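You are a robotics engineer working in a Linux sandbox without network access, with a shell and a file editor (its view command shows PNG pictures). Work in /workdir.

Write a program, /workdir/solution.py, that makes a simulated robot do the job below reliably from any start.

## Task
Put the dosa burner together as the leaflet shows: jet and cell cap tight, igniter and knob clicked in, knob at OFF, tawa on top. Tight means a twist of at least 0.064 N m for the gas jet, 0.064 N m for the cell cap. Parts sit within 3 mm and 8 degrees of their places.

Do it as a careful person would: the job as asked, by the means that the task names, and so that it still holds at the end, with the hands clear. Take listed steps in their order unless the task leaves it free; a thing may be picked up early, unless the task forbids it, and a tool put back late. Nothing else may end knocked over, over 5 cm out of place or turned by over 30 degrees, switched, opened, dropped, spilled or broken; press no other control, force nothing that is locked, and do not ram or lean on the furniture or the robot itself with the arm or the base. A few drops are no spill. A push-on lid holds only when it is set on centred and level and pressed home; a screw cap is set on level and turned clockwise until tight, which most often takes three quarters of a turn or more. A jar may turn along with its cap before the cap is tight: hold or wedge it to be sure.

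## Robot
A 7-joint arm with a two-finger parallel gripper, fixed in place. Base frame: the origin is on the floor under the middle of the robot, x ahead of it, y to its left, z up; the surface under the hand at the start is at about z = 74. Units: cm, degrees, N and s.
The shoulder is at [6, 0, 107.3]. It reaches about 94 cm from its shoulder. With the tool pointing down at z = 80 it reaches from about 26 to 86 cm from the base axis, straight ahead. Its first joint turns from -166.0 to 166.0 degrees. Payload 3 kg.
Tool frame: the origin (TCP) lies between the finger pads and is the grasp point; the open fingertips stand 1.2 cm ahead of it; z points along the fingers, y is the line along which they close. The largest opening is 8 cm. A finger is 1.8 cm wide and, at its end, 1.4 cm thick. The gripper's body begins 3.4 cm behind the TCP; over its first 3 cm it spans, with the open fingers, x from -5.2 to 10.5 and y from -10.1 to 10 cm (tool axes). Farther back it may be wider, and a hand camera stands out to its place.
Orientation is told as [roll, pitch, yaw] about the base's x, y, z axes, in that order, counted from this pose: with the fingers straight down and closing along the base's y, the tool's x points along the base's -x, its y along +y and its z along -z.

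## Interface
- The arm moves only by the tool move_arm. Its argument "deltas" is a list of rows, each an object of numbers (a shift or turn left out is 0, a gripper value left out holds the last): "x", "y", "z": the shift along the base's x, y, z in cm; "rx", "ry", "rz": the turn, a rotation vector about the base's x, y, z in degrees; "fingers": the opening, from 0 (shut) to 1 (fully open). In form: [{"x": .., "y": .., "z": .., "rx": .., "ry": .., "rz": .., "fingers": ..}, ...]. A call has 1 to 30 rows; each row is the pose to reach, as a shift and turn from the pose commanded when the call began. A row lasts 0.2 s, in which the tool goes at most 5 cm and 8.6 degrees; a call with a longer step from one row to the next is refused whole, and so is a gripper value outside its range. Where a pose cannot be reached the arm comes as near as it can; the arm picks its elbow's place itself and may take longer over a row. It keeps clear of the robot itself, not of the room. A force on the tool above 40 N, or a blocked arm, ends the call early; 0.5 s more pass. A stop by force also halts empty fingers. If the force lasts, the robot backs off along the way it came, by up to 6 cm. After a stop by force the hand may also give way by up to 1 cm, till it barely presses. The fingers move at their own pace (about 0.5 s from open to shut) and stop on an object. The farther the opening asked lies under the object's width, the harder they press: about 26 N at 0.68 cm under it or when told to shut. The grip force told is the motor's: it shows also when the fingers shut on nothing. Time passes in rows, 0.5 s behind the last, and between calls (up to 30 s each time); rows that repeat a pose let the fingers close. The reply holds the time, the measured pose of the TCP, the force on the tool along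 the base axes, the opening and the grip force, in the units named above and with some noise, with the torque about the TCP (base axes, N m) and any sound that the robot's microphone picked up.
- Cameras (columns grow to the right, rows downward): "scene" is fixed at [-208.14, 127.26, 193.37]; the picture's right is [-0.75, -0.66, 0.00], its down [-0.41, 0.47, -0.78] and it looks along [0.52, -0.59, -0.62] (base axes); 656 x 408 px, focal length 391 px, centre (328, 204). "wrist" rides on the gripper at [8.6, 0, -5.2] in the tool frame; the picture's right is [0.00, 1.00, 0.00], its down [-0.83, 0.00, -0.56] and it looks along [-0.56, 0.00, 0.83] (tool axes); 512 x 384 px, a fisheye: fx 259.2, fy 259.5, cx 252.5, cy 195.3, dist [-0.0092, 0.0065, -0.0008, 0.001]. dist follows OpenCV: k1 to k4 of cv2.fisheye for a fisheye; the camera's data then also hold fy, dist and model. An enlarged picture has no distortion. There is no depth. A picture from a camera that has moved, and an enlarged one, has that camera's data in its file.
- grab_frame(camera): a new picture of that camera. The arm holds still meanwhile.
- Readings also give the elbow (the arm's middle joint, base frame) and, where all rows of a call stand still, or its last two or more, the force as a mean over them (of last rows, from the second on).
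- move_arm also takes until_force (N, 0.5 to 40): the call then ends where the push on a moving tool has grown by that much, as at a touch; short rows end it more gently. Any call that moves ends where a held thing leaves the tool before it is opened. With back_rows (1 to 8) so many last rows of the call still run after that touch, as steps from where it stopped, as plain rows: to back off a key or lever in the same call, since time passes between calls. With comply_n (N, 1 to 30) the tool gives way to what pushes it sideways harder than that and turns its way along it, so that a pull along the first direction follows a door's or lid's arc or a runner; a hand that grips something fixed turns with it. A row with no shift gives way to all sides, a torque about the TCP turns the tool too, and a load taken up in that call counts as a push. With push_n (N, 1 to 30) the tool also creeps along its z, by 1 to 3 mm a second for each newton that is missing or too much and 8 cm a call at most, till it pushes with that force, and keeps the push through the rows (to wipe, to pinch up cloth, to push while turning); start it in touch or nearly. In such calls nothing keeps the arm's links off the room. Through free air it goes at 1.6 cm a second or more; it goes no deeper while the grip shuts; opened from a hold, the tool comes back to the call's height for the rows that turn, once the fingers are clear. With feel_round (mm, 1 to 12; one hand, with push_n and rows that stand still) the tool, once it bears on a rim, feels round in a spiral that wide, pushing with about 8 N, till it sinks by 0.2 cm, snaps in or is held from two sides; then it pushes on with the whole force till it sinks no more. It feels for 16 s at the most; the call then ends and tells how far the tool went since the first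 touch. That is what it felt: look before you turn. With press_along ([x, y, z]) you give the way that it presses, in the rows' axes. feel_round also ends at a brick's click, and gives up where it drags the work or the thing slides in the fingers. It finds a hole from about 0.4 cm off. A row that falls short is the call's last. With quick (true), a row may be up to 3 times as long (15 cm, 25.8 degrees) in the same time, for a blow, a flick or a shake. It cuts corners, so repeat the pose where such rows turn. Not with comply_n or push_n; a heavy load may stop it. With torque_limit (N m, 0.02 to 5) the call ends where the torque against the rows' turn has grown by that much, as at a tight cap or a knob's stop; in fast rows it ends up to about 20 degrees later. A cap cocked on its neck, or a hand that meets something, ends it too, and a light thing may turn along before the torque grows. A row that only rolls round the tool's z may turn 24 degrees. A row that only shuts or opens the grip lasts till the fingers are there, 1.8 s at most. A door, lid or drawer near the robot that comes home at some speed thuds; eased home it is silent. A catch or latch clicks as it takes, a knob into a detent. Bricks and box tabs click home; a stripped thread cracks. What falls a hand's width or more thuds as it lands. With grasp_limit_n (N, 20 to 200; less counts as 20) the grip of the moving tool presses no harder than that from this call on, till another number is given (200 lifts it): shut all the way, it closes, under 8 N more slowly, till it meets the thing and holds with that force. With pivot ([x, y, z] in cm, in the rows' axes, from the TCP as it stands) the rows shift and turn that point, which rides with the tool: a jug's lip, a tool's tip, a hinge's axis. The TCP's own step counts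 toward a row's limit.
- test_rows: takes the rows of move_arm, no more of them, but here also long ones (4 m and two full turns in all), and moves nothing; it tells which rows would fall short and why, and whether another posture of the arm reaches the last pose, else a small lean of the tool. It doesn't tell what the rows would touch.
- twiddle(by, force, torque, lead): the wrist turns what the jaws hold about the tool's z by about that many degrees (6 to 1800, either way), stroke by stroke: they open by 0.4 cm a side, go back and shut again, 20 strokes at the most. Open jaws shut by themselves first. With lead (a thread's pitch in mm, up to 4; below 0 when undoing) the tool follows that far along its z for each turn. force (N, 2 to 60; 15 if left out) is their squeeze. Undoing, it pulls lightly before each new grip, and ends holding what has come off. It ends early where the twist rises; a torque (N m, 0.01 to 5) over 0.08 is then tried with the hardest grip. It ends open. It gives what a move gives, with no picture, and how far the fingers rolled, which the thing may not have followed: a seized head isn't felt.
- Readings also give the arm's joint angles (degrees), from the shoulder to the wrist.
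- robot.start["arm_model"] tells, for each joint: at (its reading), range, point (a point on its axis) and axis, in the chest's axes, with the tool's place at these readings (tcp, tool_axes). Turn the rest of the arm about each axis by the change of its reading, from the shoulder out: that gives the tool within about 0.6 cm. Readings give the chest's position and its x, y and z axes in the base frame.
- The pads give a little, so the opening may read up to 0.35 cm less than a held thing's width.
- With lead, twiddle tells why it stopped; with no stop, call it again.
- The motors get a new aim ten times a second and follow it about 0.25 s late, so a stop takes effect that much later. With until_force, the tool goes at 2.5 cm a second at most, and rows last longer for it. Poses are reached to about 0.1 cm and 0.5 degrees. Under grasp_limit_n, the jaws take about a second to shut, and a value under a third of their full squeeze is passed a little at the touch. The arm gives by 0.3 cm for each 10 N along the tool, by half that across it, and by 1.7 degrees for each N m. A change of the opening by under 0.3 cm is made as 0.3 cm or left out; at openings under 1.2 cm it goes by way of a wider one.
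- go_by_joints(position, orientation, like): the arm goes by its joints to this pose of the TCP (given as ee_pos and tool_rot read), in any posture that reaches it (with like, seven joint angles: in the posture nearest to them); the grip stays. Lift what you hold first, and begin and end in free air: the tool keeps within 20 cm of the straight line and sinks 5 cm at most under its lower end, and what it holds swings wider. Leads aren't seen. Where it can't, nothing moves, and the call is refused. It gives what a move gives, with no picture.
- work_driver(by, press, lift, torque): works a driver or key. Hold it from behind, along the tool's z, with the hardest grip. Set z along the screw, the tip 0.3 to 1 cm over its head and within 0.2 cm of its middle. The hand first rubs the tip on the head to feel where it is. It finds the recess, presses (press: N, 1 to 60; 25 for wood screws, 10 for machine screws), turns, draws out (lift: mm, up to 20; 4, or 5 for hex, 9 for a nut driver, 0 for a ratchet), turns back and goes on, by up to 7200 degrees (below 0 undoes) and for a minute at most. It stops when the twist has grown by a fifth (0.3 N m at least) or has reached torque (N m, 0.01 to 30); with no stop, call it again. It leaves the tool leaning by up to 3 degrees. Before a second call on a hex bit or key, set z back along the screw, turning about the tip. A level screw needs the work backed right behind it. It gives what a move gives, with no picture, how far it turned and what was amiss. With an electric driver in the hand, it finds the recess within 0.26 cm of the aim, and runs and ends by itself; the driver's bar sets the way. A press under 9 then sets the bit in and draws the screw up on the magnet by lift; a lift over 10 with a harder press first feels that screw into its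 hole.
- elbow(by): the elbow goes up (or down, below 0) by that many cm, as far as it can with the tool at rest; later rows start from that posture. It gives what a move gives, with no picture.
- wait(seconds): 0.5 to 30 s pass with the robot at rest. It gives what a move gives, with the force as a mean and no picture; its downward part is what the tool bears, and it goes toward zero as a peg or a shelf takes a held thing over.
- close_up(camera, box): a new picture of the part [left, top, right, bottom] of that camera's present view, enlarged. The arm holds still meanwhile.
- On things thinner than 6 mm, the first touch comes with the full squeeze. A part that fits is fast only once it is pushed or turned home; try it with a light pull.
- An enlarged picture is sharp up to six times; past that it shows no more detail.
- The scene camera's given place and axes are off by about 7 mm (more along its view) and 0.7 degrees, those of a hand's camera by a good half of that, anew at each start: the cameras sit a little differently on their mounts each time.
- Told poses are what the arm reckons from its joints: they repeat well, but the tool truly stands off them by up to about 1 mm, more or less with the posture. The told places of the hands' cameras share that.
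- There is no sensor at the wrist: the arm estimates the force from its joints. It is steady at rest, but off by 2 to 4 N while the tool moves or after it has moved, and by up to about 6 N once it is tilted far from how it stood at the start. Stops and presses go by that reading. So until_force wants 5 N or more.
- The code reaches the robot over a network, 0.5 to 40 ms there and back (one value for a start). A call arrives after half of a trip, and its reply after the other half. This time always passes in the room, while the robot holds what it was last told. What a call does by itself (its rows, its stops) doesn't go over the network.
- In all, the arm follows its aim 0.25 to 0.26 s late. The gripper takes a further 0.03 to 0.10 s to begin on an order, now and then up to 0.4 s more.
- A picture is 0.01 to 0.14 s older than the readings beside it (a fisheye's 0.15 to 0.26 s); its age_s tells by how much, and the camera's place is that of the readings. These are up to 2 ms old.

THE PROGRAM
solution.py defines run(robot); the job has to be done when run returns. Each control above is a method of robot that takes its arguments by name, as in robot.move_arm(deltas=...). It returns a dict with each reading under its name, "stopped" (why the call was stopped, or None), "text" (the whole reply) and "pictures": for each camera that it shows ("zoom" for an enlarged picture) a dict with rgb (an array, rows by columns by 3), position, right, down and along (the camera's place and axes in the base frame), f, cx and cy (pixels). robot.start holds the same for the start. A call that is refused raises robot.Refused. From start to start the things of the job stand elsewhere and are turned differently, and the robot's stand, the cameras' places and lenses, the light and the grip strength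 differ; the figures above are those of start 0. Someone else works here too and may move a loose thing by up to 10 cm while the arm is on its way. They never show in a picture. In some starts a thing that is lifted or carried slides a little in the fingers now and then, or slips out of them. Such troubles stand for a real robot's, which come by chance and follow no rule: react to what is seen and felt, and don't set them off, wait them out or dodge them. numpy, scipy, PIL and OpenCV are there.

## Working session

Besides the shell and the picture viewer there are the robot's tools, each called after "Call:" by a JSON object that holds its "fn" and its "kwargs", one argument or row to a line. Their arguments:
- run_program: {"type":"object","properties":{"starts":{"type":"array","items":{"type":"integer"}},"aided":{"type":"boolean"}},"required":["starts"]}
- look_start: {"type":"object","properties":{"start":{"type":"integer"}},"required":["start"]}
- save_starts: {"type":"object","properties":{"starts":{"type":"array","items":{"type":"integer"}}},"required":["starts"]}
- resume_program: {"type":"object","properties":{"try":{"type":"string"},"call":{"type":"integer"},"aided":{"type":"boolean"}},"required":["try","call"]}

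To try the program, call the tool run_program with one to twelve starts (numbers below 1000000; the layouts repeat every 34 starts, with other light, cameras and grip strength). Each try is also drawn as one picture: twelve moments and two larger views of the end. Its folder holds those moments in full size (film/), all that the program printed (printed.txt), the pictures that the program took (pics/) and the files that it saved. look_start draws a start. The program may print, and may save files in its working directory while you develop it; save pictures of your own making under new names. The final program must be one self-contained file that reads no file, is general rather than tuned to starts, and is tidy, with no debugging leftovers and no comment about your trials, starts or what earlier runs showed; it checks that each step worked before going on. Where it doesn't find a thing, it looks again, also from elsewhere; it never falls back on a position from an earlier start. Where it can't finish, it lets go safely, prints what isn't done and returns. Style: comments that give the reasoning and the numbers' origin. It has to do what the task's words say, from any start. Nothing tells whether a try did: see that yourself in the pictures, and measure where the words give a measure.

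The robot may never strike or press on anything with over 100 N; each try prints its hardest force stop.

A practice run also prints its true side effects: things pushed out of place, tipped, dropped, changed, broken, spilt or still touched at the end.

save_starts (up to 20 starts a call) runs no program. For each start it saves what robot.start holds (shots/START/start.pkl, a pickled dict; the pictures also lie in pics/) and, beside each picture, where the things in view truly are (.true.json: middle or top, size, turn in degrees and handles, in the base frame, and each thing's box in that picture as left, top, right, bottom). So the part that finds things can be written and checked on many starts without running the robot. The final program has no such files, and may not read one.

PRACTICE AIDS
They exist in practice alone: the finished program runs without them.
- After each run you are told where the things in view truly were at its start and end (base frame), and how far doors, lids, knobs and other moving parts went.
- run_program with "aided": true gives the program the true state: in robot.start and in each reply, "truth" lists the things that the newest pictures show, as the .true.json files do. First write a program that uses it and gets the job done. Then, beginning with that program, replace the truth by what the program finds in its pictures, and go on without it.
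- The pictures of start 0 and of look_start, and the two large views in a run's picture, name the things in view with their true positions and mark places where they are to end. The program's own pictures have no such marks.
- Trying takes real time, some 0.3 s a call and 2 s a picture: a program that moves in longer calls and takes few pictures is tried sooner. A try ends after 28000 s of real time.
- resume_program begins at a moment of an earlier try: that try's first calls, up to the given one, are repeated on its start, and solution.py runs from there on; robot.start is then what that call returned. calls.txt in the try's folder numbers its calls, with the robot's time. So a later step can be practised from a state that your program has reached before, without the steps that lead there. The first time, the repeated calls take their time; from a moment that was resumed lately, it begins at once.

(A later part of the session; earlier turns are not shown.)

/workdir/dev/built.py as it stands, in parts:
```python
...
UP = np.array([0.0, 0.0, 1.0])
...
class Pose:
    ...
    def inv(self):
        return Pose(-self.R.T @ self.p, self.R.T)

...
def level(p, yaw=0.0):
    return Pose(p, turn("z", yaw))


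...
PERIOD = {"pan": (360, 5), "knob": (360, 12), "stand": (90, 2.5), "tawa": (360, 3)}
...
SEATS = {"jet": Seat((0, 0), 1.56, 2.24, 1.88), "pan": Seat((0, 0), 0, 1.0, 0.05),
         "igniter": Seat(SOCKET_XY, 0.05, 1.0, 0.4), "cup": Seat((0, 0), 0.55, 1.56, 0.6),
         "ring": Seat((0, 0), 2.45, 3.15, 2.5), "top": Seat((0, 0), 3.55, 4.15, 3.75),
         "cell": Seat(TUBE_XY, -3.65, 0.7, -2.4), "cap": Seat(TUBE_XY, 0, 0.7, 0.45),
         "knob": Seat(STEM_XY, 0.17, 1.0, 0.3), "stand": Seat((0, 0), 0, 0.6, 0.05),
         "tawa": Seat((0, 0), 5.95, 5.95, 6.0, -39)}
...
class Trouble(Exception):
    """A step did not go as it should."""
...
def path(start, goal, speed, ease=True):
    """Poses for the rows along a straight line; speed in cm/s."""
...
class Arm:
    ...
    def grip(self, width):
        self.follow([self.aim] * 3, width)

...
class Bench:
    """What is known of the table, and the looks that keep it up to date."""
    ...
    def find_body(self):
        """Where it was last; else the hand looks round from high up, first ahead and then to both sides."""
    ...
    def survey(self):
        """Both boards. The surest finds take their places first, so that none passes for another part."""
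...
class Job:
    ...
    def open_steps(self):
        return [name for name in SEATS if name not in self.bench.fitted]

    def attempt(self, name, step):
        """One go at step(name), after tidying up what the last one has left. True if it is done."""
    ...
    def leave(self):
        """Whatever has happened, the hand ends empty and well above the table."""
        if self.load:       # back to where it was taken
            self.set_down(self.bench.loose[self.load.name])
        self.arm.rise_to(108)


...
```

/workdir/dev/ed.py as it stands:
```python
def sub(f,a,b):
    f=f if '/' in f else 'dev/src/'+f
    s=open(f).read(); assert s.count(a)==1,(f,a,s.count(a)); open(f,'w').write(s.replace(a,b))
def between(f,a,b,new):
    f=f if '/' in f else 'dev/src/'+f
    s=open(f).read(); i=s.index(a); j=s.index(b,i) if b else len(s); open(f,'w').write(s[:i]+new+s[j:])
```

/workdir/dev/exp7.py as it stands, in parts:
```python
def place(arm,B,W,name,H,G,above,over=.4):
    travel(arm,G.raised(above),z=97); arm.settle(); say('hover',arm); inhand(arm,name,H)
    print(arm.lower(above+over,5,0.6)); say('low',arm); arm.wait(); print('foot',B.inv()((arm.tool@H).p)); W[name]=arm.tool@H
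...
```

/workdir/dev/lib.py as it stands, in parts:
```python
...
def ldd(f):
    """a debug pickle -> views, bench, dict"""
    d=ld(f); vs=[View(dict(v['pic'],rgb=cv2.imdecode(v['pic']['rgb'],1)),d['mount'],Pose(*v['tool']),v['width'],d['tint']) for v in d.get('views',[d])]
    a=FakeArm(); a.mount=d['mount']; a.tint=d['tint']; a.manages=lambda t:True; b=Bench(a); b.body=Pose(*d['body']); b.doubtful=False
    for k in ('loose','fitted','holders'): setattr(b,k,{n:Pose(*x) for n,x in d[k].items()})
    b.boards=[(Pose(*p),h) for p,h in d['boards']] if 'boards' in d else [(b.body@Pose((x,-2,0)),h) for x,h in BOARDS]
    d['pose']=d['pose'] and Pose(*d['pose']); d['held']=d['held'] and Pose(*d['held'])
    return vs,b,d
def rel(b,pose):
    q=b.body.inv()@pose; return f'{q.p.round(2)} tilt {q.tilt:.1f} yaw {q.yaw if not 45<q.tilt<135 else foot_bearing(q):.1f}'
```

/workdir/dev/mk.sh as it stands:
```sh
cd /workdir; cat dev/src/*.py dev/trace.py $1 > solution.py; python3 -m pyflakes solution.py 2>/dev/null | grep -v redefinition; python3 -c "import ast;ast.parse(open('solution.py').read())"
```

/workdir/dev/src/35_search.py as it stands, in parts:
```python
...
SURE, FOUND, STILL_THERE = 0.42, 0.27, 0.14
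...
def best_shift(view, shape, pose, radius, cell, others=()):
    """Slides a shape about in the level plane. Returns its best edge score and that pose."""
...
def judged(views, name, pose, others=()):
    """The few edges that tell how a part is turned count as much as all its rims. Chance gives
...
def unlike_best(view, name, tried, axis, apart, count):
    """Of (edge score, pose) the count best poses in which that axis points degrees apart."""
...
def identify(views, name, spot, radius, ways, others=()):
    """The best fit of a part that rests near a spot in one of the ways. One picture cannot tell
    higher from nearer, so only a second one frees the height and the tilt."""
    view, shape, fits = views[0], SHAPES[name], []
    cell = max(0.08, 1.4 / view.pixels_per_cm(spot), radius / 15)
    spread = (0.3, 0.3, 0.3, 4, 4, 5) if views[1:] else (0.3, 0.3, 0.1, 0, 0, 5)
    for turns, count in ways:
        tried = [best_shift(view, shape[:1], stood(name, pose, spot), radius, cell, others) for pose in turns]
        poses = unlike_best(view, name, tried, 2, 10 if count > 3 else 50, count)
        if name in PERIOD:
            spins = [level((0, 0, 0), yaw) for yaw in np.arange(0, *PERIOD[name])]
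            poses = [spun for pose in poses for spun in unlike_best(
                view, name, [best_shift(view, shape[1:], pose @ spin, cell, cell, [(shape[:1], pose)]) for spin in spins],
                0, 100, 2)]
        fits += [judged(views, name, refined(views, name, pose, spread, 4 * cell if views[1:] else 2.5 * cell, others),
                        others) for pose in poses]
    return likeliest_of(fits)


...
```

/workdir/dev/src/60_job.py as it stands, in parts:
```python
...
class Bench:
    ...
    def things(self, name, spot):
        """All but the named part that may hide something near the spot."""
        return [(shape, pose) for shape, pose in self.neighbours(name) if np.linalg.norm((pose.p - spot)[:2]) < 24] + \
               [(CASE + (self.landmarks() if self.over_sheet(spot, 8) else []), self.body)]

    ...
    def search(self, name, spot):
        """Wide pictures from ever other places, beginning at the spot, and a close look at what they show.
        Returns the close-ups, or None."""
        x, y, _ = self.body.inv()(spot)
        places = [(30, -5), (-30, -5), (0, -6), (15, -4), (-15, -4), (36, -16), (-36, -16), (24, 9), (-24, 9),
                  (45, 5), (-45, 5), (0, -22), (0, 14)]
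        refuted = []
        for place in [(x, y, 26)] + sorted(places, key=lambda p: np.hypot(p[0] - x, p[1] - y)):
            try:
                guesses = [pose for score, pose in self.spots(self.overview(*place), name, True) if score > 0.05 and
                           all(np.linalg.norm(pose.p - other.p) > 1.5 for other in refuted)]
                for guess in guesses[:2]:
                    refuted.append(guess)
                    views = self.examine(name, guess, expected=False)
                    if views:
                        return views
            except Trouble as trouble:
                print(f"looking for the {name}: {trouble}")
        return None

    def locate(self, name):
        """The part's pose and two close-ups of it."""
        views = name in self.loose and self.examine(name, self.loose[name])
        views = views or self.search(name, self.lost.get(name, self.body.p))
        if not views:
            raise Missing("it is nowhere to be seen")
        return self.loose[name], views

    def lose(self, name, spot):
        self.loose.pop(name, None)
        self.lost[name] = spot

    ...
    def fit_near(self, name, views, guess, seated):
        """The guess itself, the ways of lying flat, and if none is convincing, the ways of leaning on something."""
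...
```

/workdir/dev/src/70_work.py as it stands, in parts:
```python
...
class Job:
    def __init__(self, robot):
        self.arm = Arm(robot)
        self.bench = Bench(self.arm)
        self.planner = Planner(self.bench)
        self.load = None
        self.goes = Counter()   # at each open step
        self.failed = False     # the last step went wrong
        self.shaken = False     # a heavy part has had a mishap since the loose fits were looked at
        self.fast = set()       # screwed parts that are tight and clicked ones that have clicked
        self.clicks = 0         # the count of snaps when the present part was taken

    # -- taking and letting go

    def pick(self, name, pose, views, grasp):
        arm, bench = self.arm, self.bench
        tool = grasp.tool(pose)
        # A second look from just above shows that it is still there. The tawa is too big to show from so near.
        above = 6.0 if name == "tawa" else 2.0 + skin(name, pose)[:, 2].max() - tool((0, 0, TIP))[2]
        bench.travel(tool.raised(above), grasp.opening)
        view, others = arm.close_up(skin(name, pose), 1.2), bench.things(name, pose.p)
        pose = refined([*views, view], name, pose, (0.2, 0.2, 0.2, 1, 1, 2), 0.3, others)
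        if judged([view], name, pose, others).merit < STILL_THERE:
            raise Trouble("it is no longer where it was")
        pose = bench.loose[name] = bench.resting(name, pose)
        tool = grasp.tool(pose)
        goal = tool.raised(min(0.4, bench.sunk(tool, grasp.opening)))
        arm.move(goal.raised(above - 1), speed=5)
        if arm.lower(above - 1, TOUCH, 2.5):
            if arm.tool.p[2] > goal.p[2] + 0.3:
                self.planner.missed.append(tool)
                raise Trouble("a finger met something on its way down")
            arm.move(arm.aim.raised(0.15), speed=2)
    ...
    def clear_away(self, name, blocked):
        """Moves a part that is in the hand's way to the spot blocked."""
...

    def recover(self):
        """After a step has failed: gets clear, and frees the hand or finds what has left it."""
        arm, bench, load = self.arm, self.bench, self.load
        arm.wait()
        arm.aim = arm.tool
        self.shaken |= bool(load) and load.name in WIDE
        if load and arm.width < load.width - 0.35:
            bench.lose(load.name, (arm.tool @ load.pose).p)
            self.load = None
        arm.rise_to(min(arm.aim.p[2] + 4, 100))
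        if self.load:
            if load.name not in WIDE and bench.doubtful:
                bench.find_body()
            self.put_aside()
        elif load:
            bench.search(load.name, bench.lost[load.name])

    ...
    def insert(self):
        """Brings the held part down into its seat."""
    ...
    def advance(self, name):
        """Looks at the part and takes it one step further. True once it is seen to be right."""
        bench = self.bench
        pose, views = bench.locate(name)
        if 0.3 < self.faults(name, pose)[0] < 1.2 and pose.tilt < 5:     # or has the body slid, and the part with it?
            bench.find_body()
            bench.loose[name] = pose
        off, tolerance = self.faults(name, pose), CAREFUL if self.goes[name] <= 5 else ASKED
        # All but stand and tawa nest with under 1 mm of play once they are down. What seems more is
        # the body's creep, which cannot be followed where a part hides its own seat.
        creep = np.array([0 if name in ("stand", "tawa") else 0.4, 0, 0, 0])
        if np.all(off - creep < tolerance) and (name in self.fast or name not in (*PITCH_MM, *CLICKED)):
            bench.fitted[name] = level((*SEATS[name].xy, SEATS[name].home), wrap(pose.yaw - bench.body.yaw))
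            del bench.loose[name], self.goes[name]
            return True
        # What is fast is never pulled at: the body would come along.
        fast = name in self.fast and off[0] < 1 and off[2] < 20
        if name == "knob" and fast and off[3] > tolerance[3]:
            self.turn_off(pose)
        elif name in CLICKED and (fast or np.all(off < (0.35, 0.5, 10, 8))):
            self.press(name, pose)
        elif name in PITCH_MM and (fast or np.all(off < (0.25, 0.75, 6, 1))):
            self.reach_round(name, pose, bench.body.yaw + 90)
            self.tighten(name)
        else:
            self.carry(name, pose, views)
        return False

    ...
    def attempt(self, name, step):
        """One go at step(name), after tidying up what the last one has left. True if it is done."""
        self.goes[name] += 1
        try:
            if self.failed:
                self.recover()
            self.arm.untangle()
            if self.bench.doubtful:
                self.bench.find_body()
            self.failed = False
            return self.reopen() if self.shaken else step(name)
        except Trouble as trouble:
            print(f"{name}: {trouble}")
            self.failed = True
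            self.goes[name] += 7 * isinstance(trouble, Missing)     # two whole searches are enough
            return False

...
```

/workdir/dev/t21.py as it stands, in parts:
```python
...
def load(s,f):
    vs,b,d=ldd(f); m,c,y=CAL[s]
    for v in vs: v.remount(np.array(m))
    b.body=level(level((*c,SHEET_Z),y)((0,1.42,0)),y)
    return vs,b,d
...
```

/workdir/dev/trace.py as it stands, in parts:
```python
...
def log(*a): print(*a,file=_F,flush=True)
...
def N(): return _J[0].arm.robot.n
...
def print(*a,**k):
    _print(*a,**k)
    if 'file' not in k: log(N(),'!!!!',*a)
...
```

```bash
cd /workdir && cp -r dev/src dev/old/src_039 && python3 - <<'E'
import sys; sys.path.insert(0,'dev')
from ed import *
sub('35_search.py','''        if name in PERIOD:
            spins = [level((0, 0, 0), yaw) for yaw in np.arange(0, *PERIOD[name])]
            poses = [spun for pose in poses for spun in unlike_best(
                view, name, [best_shift(view, shape[1:], pose @ spin, cell, cell, [(shape[:1], pose)]) for spin in spins],
                0, 100, 2)]
''','''        if name in PERIOD:      # first all round, then finely, as the wood's grain lies close beside every edge
            period, step = PERIOD[name]
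            poses = [spun(coarse, np.linspace(-step, step, 9), 1)[0]
                     for pose in poses for coarse in spun(pose, np.arange(0, period, step), 2)]
''')
sub('35_search.py','''    for turns, count in ways:
        tried = [best_shift(view, shape[:1], stood''','''
    def spun(pose, yaws, count):
        turned = [best_shift(view, shape[1:], pose @ level((0, 0, 0), yaw), cell, cell, [(shape[:1], pose)])
                  for yaw in yaws]
        return unlike_best(view, name, turned, 0, 100, count)

    for turns, count in ways:
        tried = [best_shift(view, shape[:1], stood''')
sub('60_job.py','''                print(f"looking for the {name}: {trouble}")
        return None
''','''                print(f"looking for the {name}: {trouble}")
        self.lose(name, spot)
        return None
''')
sub('70_work.py','''        if judged([view], name, pose, others).merit < STILL_THERE:
            raise Trouble("it is no longer where it was")
''','''        # What has been found at the same place again is there, however badly it shows from above.
        if judged([view], name, pose, others).merit < STILL_THERE and np.linalg.norm(pose.p - self.doubted) > 0.3:
            self.doubted = pose.p
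            raise Trouble("it is no longer where it was")
''')
sub('70_work.py','''        self.clicks = 0         # the count of snaps when the present part was taken
''','''        self.clicks = 0         # the count of snaps when the present part was taken
        self.doubted = 0 * UP   # where a part last failed to show from above
        self.hollow = ["cup", "ring"]       # those that have not been looked under
''')
sub('70_work.py','''    def recover(self):''','''    def uncover(self, name):
        """A part that is nowhere to be seen may have got under the flange or into the bore of a hollow
        one. The nearer of these is moved, and the next search begins at its place."""
        bench = self.bench
        self.goes[name] += 5        # three whole searches are enough
        hollow = [other for other in self.hollow if other in bench.loose]
        if not hollow:
            raise Trouble("it is nowhere to be seen")
        other = min(hollow, key=lambda other: np.linalg.norm(bench.loose[other].p - bench.lost[name]))
        self.hollow.remove(other)
        bench.lost[name] = bench.loose[other].p
        self.clear_away(other, bench.lost[name])

    def recover(self):''')
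sub('70_work.py','''        bench = self.bench
        pose, views = bench.locate(name)
        if 0.3 <''','''        bench = self.bench
        try:
            pose, views = bench.locate(name)
        except Missing:
            return self.uncover(name)
        if 0.3 <''')
sub('70_work.py','''            self.goes[name] += 7 * isinstance(trouble, Missing)     # two whole searches are enough
''','''            self.goes[name] += 5 * isinstance(trouble, Missing)
''')
E
cd dev && cat > t40.py <<'E'
from lib import *
import time,glob
for f in ['/workdir/runs/039_start100/d531_exam_tawa.pkl']+sorted(glob.glob('/workdir/runs/039_*/d*_exam_tawa.pkl'))[22:40]:
    vs,b,d=ldd(f); P=d['pose']; t=time.time()
    fit=b.fit_near('tawa',vs,P,np.linalg.norm((b.body.inv()@P).p[:2])<1)
    print(f[14:],rel(b,P),round(judged(vs,'tawa',P,b.things('tawa',P.p)).merit,2),'->',rel(b,fit.pose),round(fit.merit,2),round(time.time()-t,1))
E
python3 t40.py; grep -n "calls\|^13[0-9] \|^14[0-9] " ../runs/039_start97/calls.txt | head -30
```

```text
039_start100/d531_exam_tawa.pkl [28.25 10.65 -6.29] tilt 0.4 yaw -86.5 0.37 -> [28.24 10.65 -6.27] tilt 0.2 yaw -85.4 0.47 0.4
039_start118/d521_exam_tawa.pkl [30.38  5.42 -6.16] tilt 0.5 yaw -89.8 0.47 -> [30.38  5.42 -6.15] tilt 0.5 yaw -89.8 0.47 0.4
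039_start118/d549_exam_tawa.pkl [-0.07  0.08  5.96] tilt 0.3 yaw -38.7 0.56 -> [-0.07  0.08  5.96] tilt 0.3 yaw -38.7 0.56 1.3
039_start179/d579_exam_tawa.pkl [28.05  7.84 -6.24] tilt 0.4 yaw -91.1 0.5 -> [28.05  7.84 -6.24] tilt 0.4 yaw -91.1 0.5 0.4
039_start179/d607_exam_tawa.pkl [-0.05  0.17  5.97] tilt 0.3 yaw -39.0 0.53 -> [-0.04  0.17  5.99] tilt 0.3 yaw -39.0 0.53 1.2
039_start92/d585_exam_tawa.pkl [29.32  4.31 -6.18] tilt 0.3 yaw -85.2 0.41 -> [29.32  4.31 -6.18] tilt 0.3 yaw -85.2 0.41 6.0
039_start92/d613_exam_tawa.pkl [-0.25  0.07  6.01] tilt 0.1 yaw -38.8 0.41 -> [-0.25  0.07  6.01] tilt 0.2 yaw -38.8 0.41 1.2
039_start92/d641_exam_tawa.pkl [0.02 0.09 5.99] tilt 0.2 yaw -39.1 0.41 -> [0.03 0.09 5.99] tilt 0.2 yaw -39.2 0.41 1.2
039_start93/d509_exam_tawa.pkl [28.61 10.59 -6.18] tilt 0.7 yaw -92.2 0.49 -> [28.61 10.59 -6.18] tilt 0.7 yaw -92.2 0.49 0.4
039_start93/d537_exam_tawa.pkl [-0.17  0.03  5.97] tilt 0.5 yaw -38.7 0.49 -> [-0.17  0.03  5.97] tilt 0.5 yaw -38.7 0.49 1.2
039_start95/d648_exam_tawa.pkl [31.43  4.3  -6.18] tilt 0.5 yaw -99.1 0.46 -> [31.43  4.3  -6.17] tilt 0.6 yaw -99.0 0.46 0.4
039_start95/d676_exam_tawa.pkl [-0.08  0.08  5.94] tilt 0.4 yaw -38.8 0.5 -> [-0.08  0.08  5.94] tilt 0.4 yaw -38.8 0.5 1.2
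039_start96/d585_exam_tawa.pkl [30.31  8.53 -6.21] tilt 0.5 yaw -91.8 0.46 -> [30.31  8.53 -6.21] tilt 0.5 yaw -91.8 0.46 0.3
039_start96/d613_exam_tawa.pkl [-0.06  0.11  5.97] tilt 0.2 yaw -39.2 0.45 -> [-0.06  0.11  5.97] tilt 0.2 yaw -39.2 0.45 1.2
039_start98/d572_exam_tawa.pkl [28.98  8.53 -6.26] tilt 0.3 yaw -89.5 0.4 -> [28.98  8.53 -6.26] tilt 0.3 yaw -89.5 0.4 6.2
039_start98/d602_exam_tawa.pkl [0.05 0.07 5.93] tilt 0.4 yaw -38.7 0.43 -> [0.05 0.07 5.93] tilt 0.4 yaw -38.7 0.43 1.4
039_start99/d503_exam_tawa.pkl [26.07  6.35 -6.19] tilt 0.5 yaw -89.7 0.49 -> [26.07  6.35 -6.18] tilt 0.5 yaw -89.7 0.49 0.3
039_start99/d531_exam_tawa.pkl [-0.01  0.08  5.98] tilt 0.2 yaw -38.8 0.51 -> [-0.01  0.08  5.98] tilt 0.2 yaw -38.9 0.51 1.3
130:130 279.9 s wait
131:131 280.0 s close_up
132:132 280.0 s grab_frame
133:133 281.9 s test_rows
134:134 284.5 s test_rows
135:135 286.6 s test_rows
136:136 291.1 s move_arm
137:137 292.2 s wait
138:138 292.2 s close_up
139:139 293.4 s wait
140:140 294.3 s move_arm
141:141 295.2 s move_arm
142:142 297.6 s move_arm
143:143 298.6 s wait
144:144 298.6 s close_up
145:145 299.5 s move_arm
146:146 300.5 s wait
147:147 300.6 s close_up
148:148 300.6 s grab_frame
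149:149 308.5 s move_arm
```

```bash
cd /workdir && for f in runs/0[23]*/trace.txt; do grep -A6 "!!!!.*left the tool" $f | grep -v "^--" | grep "!!!!\|LOST\|exam" | head -3 | cut -c1-130 | sed "s|^|${f:5:12} |"; done | sed 's/the arm stopped on its way: stopped//; s/the held thing left the tool.*//' | tail -60
```

```text
026_start3/t 79 !!!! jet:  in row 3: 
026_start3/t 88 exam jet  [-0.01 -0.01  1.65] tilt 0.7 yaw 0.0 m 0.55 T [0.1 0.  1.7] 0 -17 
026_start3/t 98 !!!! jet:  in row 3: 
027_start0/t 71 !!!! pan:  in row 9: 
027_start0/t 80 exam pan NO [-38.89 -11.61  -6.25] tilt 0.0 yaw -86.8 m 0.08 T [-34.  -10.1  -6.2] 0 -77 
027_start0/t 87 exam pan  [-34.07 -10.13  -6.26] tilt 0.7 yaw -77.6 m 0.50 T [-34.  -10.1  -6.2] 0 -77 
027_start1/t 71 !!!! pan:  in row 4: 
027_start1/t 80 exam pan  [-39.44 -11.87  -6.16] tilt 0.4 yaw -153.6 m 0.51 T [-39.4 -11.8  -6.2] 0 -154 
027_start5/t 193 !!!! ring:  in row 10: 
027_start5/t 202 exam ring NO [-19.86  -2.17  -6.25] tilt 0.0 yaw 41.8 m 0.07 T [-16.3  -1.8  -6.2] 0 7 
027_start5/t 209 exam ring  [-16.31  -1.7   -6.33] tilt 1.1 yaw 41.7 m 0.52 T [-16.3  -1.8  -6.2] 0 7 
030_start2/t 324 !!!! cup:  in row 1: 
030_start2/t 325 LOST cup [-21.54   0.88  -3.22]
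030_start2/t 336 exam cup [-21.6    0.94  -6.35] tilt 0.3 yaw 46.4 m 0.58 w 9.1 T [-21.6   0.8  -6.2] 0 -9 twist 3 cpu 3 
033_start53/ 510 !!!! stand:  in row 3: 
033_start53/ 511 LOST stand [-38.16   7.99   1.45]
033_start53/ 522 exam stand [-38.04   7.75  -6.2 ] tilt 0.2 yaw 74.3 m 0.52 w 10.1 T [-38.    7.7  -6.2] 0 -16 twist 2 cpu 1 
033_start57/ 522 !!!! tawa:  in row 13: 
033_start57/ 523 LOST tawa [3.76 1.42 7.64]
033_start57/ 534 exam tawa [19.46 13.65 -0.98] tilt 31.1 yaw 167.8 m 0.12 w 0.8 T [17.3  3.7 -8.7] 25 -82 twist 2 cpu 10 
036_start75/ 227 !!!! cup:  in row 3: 
036_start75/ 228 LOST cup [-20.87   4.05  -4.25]
036_start75/ 240 exam cup [-20.82   4.06  -6.3 ] tilt 0.4 yaw 44.8 m 0.50 w 7.8 T [-20.9   3.9  -6.2] 0 -0 twist 3 cpu 3 
036_start88/ 266 !!!! ring:  in row 6: 
036_start88/ 267 LOST ring [-17.16  -5.98   4.91]
036_start88/ 278 exam ring [-19.36  -6.85  -6.35] tilt 0.5 yaw 45.2 m 0.36 w 4.6 T [-19.5  -6.9  -6.2] 0 -1 twist 3 cpu 14 
037_start111 122 !!!! jet:  in row 6: 
037_start111 123 LOST jet [-0.02  0.03  4.6 ]
037_start111 134 exam jet [-20.23 -10.03  -4.74] tilt 57.6 yaw -113.6 m 0.33 w 2.7 T [ 0.  -0.1  1.8] 0 93 twist -42 cpu 4 
037_start145 131 !!!! jet:  in row 2: 
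037_start145 132 LOST jet [0.09 0.44 7.03]
037_start145 143 exam jet [0.12 0.65 1.78] tilt 1.0 yaw 45.7 m 0.43 w 4.9 T [0.  0.6 1.8] 0 91 twist 3 cpu 3 
037_start22/ 222 !!!! jet:  in row 7: 
037_start22/ 223 LOST jet [0.02 0.05 3.45]
037_start22/ 237 exam jet [ 0.02 -0.5   0.78] tilt 6.2 yaw 49.7 m 0.61 w 6.0 T [ 0.  -0.7  0.8] 5 -44 twist 4 cpu 2 
037_start60/ 135 !!!! jet:  in row 2: 
037_start60/ 136 LOST jet [0.03 0.06 6.53]
037_start60/ 147 exam jet [-0.03  0.25  1.84] tilt 1.3 yaw 44.6 m 0.48 w 5.5 T [0.  0.2 1.8] 0 -87 twist 3 cpu 3 
037_start77/ 127 !!!! jet:  in row 7: 
037_start77/ 128 LOST jet [0.   0.04 4.99]
037_start77/ 139 exam jet [0.01 0.76 1.83] tilt 1.4 yaw 45.6 m 0.47 w 5.3 T [0.  0.7 1.8] 0 89 twist 3 cpu 3 
037_start85/ 161 !!!! jet:  in row 6: 
037_start85/ 162 LOST jet [-0.02  0.01  4.47]
037_start85/ 173 exam jet [-21.47  -8.56  -3.92] tilt 117.0 yaw 163.5 m 0.30 w 2.4 T [-0.  -0.2  1.8] 0 83 twist 3 cpu 4 
039_start116 516 !!!! tawa:  in row 16: 
039_start116 517 LOST tawa [0.09 0.1  7.68]
039_start116 528 exam tawa [24.47  3.61 -6.23] tilt 0.4 yaw -72.7 m 0.52 w 4.8 T [24.4  3.6 -6.2] 0 -73 twist 3 cpu 0 
039_start179 313 !!!! ring:  in row 4: 
039_start179 314 LOST ring [-19.22  -7.77   4.68]
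039_start179 325 exam ring [-19.08  -7.23  -6.25] tilt 0.5 yaw 45.6 m 0.44 w 5.5 T [-19.1  -7.2  -6.2] 0 4 twist 3 cpu 2 
039_start95/ 578 !!!! stand:  in row 4: 
039_start95/ 579 LOST stand [-37.49   7.82   4.83]
039_start95/ 590 exam stand [-37.62   8.38  -6.17] tilt 0.2 yaw 73.0 m 0.53 w 10.0 T [-37.6   8.4  -6.2] 0 -17 twist 2 cpu 1 
039_start96/ 324 !!!! ring:  in row 6: 
039_start96/ 325 LOST ring [-19.06  -5.35   4.92]
039_start96/ 336 exam ring [-19.81  -5.44  -6.32] tilt 1.1 yaw 43.4 m 0.43 w 5.5 T [-19.8  -5.5  -6.2] 0 -7 twist 3 cpu 2 
```

```bash
cd /workdir && cat dev/x_jet.py; ls dev/x_*; for f in runs/03[369]*/trace.txt; do grep "inhand" $f | awk -v f=${f:5:12} '{gsub(/[\[\]]/," "); if ($4=="NO" || ($4^2+$5^2+$6^2)>0.09 || ($7^2+$8^2+$9^2)>36) print f,$0}'; done | cut -c1-130
```

```text
def _run(robot):
    job=Job(robot); b=job.bench; b.find_body(); b.survey()
    for n in ('jet','cap'):
        for _ in range(4):
            if job.attempt(n,job.advance): break
    job.leave()
dev/x_ign.py
dev/x_jet.py
dev/x_probe.py
033_start36/ 143 inhand pan   -0.   -0.    0.49   -0.06 -0.35  1.44  m 0.34 w 5.56
033_start49/ 260 inhand igniter   -0.05  0.02 -0.08   -0.15  6.33  1.44  m 0.65 w 1.09
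033_start57/ 116 inhand jet   -0.07 -0.01  0.3    -0.09 -0.2  -0.04  m 0.35 w 1.51
039_start100 451 inhand knob   -0.17 -0.04  0.71   -0.09  3.76 -0.18  m 0.59 w 1.09
039_start92/ 356 inhand ring   -0.    0.02  0.36   -0.03 -0.02 -0.02  m 0.25 w 5.84
039_start95/ 458 inhand cap    0.05 -0.01  0.48    0.42  0.28 -0.11  m 0.44 w 2.69
```

```bash
cd /workdir && cat > dev/x_drop.py <<'E'
DROP=['pan','cup','ring','stand','tawa']
_travel=Bench.travel; _todo=set(DROP); _rng=[None]
def _tr(s,goal,width=None,load=None):
    arm=s.arm
    if _rng[0] is None: _rng[0]=np.random.default_rng(int(abs(s.body.p[0]*1e5)))
    if not(load and load.name in _todo): return _travel(s,goal,width,load)
    _todo.discard(load.name)
    f=arm.follow
    def g(poses,width=None,**o):
        del arm.follow
        k=int(_rng[0].uniform(0.1,0.9)*len(poses))
        f(poses[:k]); log(N(),'DROP',load.name,k,len(poses),rel(arm.aim@load.pose))
        f(poses[k:k+3],min(8,load.width+2.5)); arm.grip(0)
        return 'the held thing left the tool (injected)'
    arm.follow=g
    return _travel(s,goal,width,load)
Bench.travel=_tr
E
bash dev/mk.sh
```

```text
(no output)
```

Call:
{"fn": "run_program", "kwargs": {
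  "starts": [97,100],
  "aided": true
}}

```text
start 97: the program ran to its end; ended at 972 s after 603 calls; force stops 0; side effects: none; picture: runs/040_start97/film.png
truly, at the start (base frame, cm): steel burner body middle [48.9, 46.1, 78.7], turned -49.0 degrees; drip pan middle [12.8, 60.6, 75.7], turned 34.0 degrees; burner cup middle [34.9, 62.0, 76.3], turned -41.0 degrees; flame ring middle [29.3, 55.5, 75.8], turned -41.0 degrees; burner top middle [24.0, 45.8, 75.7], turned -48.0 degrees; round pan stand middle [28.2, 77.5, 78.0], turned -41.0 degrees; igniter cell middle [70.7, 13.7, 77.5], turned -42.0 degrees; black iron tawa middle [68.4, 25.4, 77.4], turned -132.0 degrees; spark igniter middle [40.6, 71.8, 75.6], turned -161.0 degrees; gas knob middle [65.2, 8.6, 76.2], turned -42.0 degrees; cell cap middle [53.3, 20.6, 75.9], turned -42.0 degrees; parts board middle [68.0, 24.9, 75.1], turned -42.0 degrees
truly, at the end (base frame, cm): steel burner body middle [48.9, 46.1, 78.7], turned -49.0 degrees; drip pan middle [50.0, 47.0, 81.9], turned -50.0 degrees; black iron tawa middle [50.3, 40.5, 89.6], turned -88.0 degrees; gas knob middle [45.4, 33.5, 82.7], turned -52.0 degrees; cell cap middle [35.9, 44.4, 82.1], turned 33.0 degrees
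tawa: the arm stopped on its way: stopped in row 6: the held thing left the tool; the commanded pose is now the measured one
the burner is assembled

start 100: the program ran to its end; ended at 950 s after 585 calls; force stops 0; side effects: none; picture: runs/040_start100/film.png
truly, at the start (base frame, cm): steel burner body middle [57.0, 40.3, 78.7], turned -48.0 degrees; drip pan middle [21.4, 62.3, 75.7], turned 21.0 degrees; burner cup middle [43.2, 56.5, 76.3], turned -52.0 degrees; flame ring middle [36.4, 51.2, 75.8], turned -52.0 degrees; burner top middle [27.5, 47.5, 75.7], turned -90.0 degrees; round pan stand middle [39.8, 73.0, 78.0], turned -52.0 degrees; igniter cell middle [82.2, 10.8, 77.5], turned -44.0 degrees; black iron tawa middle [80.2, 22.5, 77.4], turned -134.0 degrees; gas jet middle [38.4, 59.0, 75.7], turned -52.0 degrees; spark igniter middle [52.3, 58.9, 75.6], turned -137.0 degrees; gas knob middle [76.5, 5.9, 76.2], turned -44.0 degrees; cell cap middle [65.0, 18.2, 75.9], turned -44.0 degrees; parts board middle [35.6, 63.4, 75.1], turned -52.0 degrees
truly, at the end (base frame, cm): steel burner body middle [56.9, 40.1, 78.7], turned -48.0 degrees; round pan stand middle [58.0, 41.1, 84.2], turned -138.0 degrees; black iron tawa middle [58.4, 34.4, 89.6], turned -87.0 degrees; gas knob middle [53.7, 27.5, 82.7], turned -49.0 degrees; cell cap middle [44.0, 38.2, 82.1], turned -90.0 degrees
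igniter: the pose is out of reach
ring: it is no longer where it was
the burner is assembled
```

```bash
cd /workdir && sed -n 24,40p runs/039_start100/trace.txt | cut -c1-200; grep "^16[0-9] \|^17[0-2] " runs/039_start100/log.txt | cut -c1-420; cat > dev/x_res.py <<'E'
def _run(robot):
    job=Job(robot); b=job.bench
    b.fitted={n:level((0,0,SEATS[n].home)) for n in('jet','pan')}
    b.find_body(); b.lost['igniter']=b.body((-25.4,7.5,-5.6))
    s=b.search; b.search=lambda *a:None; b.survey(); del b.search
    b.loose.pop('igniter',None); b.lost['igniter']=b.body((-25.4,7.5,-5.6))
    while job.open_steps()[0] in('igniter','cup') and job.goes[job.open_steps()[0]]<16: job.attempt(job.open_steps()[0],job.advance)
    job.leave()
E
bash dev/mk.sh dev/x_res.py; cat dev/mk.sh
```

```text
151 exam pan [-0.03  0.03 -0.04] tilt 0.2 yaw 1.7 m 0.37 w 6.4 T [-0.1  0.1 -0. ] 0 1 twist 3 cpu 1 SEATED
151 ===== pan True t=310
158 exam igniter [ -0.72 -10.72   0.6 ] tilt 90.2 yaw 107.7 m 0.61 w 6.4 T [ -0.2 -12.3  -0.2] 90 -163 twist 3 cpu 1 
      grasp 1.1 (45, 180) askew [0. 0. 0.] twist 22 lean 45 open 2.5 cost 0.0 room 1.56 sunk 0.02 seat cpu 1
170 look2 igniter [0.09 0.02 0.03] m 0.32
172 !!!! igniter: the pose is out of reach
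      177 go_by_joints [-100.0, 31.3, 143.5, 135.5, -19.0, 71.3, 16.4] -> [36.1, -24.5, 1.2, 136.1, 0.6, 68.4, -0.4]
185 exam igniter [ -0.71 -10.75   0.59] tilt 90.2 yaw 107.6 m 0.62 w 6.4 T [ -0.2 -12.3  -0.2] 90 -163 twist 3 cpu 1 
      grasp 1.1 (45, 180) askew [0. 0. 0.] twist 22 lean 45 open 2.5 cost 0.0 room 1.54 sunk 0.02 seat cpu 1
197 look2 igniter [ 0.01 -0.   -0.  ] m 0.36
      208 test_rows {'x': 12.07, 'y': 11.04, 'z': -0.17, 'rx': -79.43, 'ry': -84.97, 'rz': 113.62} would fall short: row 8, 9 (row 8: joint 2, 7 at its end (1 is at the shoulder); short by 2.1 cm and 
      209 test_rows {'x': 12.15, 'y': 10.94, 'z': -0.17, 'rx': -75.63, 'ry': -92.34, 'rz': 118.01} would fall short: row 7, 8, 9 (row 7: joint 2, 7 at its end (1 is at the shoulder); short by 0.6 cm a
      210 test_rows {'x': 12.25, 'y': 10.84, 'z': -0.17, 'rx': -71.34, 'ry': -99.76, 'rz': 122.21} would fall short: row 7, 8, 9 (row 7: joint 2, 7 at its end (1 is at the shoulder); short by 1.4 cm a
214 inhand igniter  [ 0.02 -0.05 -0.05] [-0.04  2.68 -1.73] m 0.58 w 1.09
218   lower False [-0.04  4.25  0.35] tilt 0.1 yaw 15.3 twist -72 lean 42
229 exam igniter [0.04 4.37 0.2 ] tilt 0.1 yaw 48.1 m 0.55 w 5.9 T [0.  4.4 0.2] 0 41 twist 2 cpu 1 SEATED
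235   lower True tips 2.96 twist 3 lean 0
160 test_rows 4 {'x': 0.96, 'y': -3.54, 'z': -8.9, 'rx': 21.33, 'ry': -20.95, 'rz': 15.42}  => every row is in reach 
161 test_rows 4 {'x': 1.29, 'y': -3.09, 'z': -8.91, 'rx': -32.52, 'ry': 31.6, 'rz': 15.01}  => every row is in reach 
162 test_rows 4 {'x': 1.28, 'y': -3.08, 'z': -8.91, 'rx': -30.16, 'ry': 33.71, 'rz': 7.43}  => every row is in reach 
163 test_rows 7 {'x': 13.34, 'y': 8.96, 'z': -6.99, 'rx': -46.25, 'ry': 13.43, 'rz': 67.85}  => every row is in reach 
164 test_rows 11 {'x': 12.86, 'y': 7.47, 'z': -6.99, 'rx': -54.85, 'ry': -40.3, 'rz': 163.45}  => every row is in reach 
165 test_rows 12 {'x': 12.94, 'y': 7.37, 'z': -6.99, 'rx': 51.8, 'ry': 43.56, 'rz': -162.48}  => every row is in reach 
166 test_rows 4 {'x': 0.78, 'y': -3.57, 'z': -8.91, 'rx': 33.79, 'ry': -29.81, 'rz': 20.63}  => every row is in reach 
167 test_rows 11 {'x': 0.93, 'y': -3.51, 'z': -8.9, 'rx': 31.81, 'ry': 30.6, 'rz': -162.7}  => every row is in reach 
168 move_arm 17 {'x': 0.78, 'y': -3.57, 'z': -6.45, 'rx': 33.79, 'ry': -29.81, 'rz': 20.63, 'fingers': 0.31}  => time: 323.9 | ee_pos: [48.22, 32.42, 85.31] | tool_rot: [0.0, -44.7, 59.3] | contact_force: [-2.4, -0.4, -0.6] | width: 2.52 [-28.5, 49.4, 64.7, 147.6, 22.1, -32.7, -70.7]
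169 wait   {'seconds': 0.5} => time: 324.9 | ee_pos: [48.22, 32.39, 85.3] | tool_rot: [0.1, -44.7, 59.2] | contact_force: [-2.4, -0.5, -0.4] | mean force: [-2.4, -0.45, -0.42] | width: 2.52 [-28.5, 49.5, 64.7, 147.6, 22.1, -32.7, -70.8]
170 close_up   {'camera': 'wrist', 'box': [206, 169, 297, 260]} =>  
171 move_arm 2 {'x': -0.01, 'y': 0.02, 'z': -1.0, 'rx': 0.22, 'ry': -0.21, 'rz': 0.06}  => time: 326.1 | ee_pos: [48.2, 32.41, 84.29] | tool_rot: [-0.5, -44.9, 60.1] | contact_force: [-2.4, 0.1, -0.5] | width: 2.52 [-23.2, 45.3, 56.0, 148.1, 8.5, -32.6, -57.0]
172 move_arm 3 {'z': -1.46} {'until_force': 6.0} => time: 327.0 | ee_pos: [48.24, 32.43, 83.83] | tool_rot: [-0.5, -44.9, 60.2] | contact_force: [-2.7, -0.6, -1.2] | width: 2.52 | out of reach, approached as far as the arm can: row 2 (row 2: joint 6 at its end (1 is at the shoulder); short by 0.5 cm and 0.0 degrees) [-18.0, 41.9, 48.5, 147.8, -1.7, -32.8, -45.6]
cd /workdir; cat dev/src/*.py dev/trace.py $1 > solution.py; python3 -m pyflakes solution.py 2>/dev/null | grep -v redefinition; python3 -c "import ast;ast.parse(open('solution.py').read())"
```

Call:
{"fn": "resume_program", "kwargs": {
  "try": "039_start97",
  "call": 143,
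  "aided": true
}}

```text
start 97: the program ran to its end; ended at 1735 s after 1029 calls; force stops 0; side effects: none; picture: runs/041_start97/film.png
truly, at the start (base frame, cm): steel burner body middle [48.9, 46.1, 78.7], turned -49.0 degrees; drip pan middle [12.8, 60.6, 75.7], turned 34.0 degrees; burner cup middle [34.9, 62.0, 76.3], turned -41.0 degrees; flame ring middle [29.3, 55.5, 75.8], turned -41.0 degrees; burner top middle [24.0, 45.8, 75.7], turned -48.0 degrees; round pan stand middle [28.2, 77.5, 78.0], turned -41.0 degrees; igniter cell middle [70.7, 13.7, 77.5], turned -42.0 degrees; black iron tawa middle [68.4, 25.4, 77.4], turned -132.0 degrees; spark igniter middle [40.6, 71.8, 75.6], turned -161.0 degrees; gas knob middle [65.2, 8.6, 76.2], turned -42.0 degrees; cell cap middle [53.3, 20.6, 75.9], turned -42.0 degrees; parts board middle [68.0, 24.9, 75.1], turned -42.0 degrees
truly, at the end (base frame, cm): steel burner body middle [49.1, 46.0, 78.7], turned -50.0 degrees; drip pan middle [50.2, 46.9, 81.9], turned -51.0 degrees; burner cup middle [50.2, 47.0, 83.1], turned -94.0 degrees; flame ring middle [29.3, 55.5, 75.8], turned -41.0 degrees; burner top middle [24.0, 45.8, 75.7], turned -48.0 degrees; round pan stand middle [28.2, 77.5, 78.0], turned -41.0 degrees; igniter cell middle [70.7, 13.7, 77.5], turned -42.0 degrees; black iron tawa middle [68.4, 25.4, 77.4], turned -132.0 degrees; gas jet middle [50.1, 47.0, 83.5], turned -128.0 degrees; spark igniter middle [53.4, 49.7, 83.0], turned 175.0 degrees; gas knob middle [65.2, 8.6, 76.2], turned -42.0 degrees; cell cap middle [53.3, 20.6, 75.9], turned -42.0 degrees; parts board middle [26.0, 67.3, 75.1], turned -41.0 degrees
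igniter: the fingers shut to 0.0 cm, not 1.1
igniter: a finger met something on its way down
igniter: it is no longer where it was
igniter: the fingers shut to 0.0 cm, not 1.1
igniter: it is no longer where it was
cup: the arm stopped on its way: stopped in row 4: the held thing left the tool; the commanded pose is now the measured one
```

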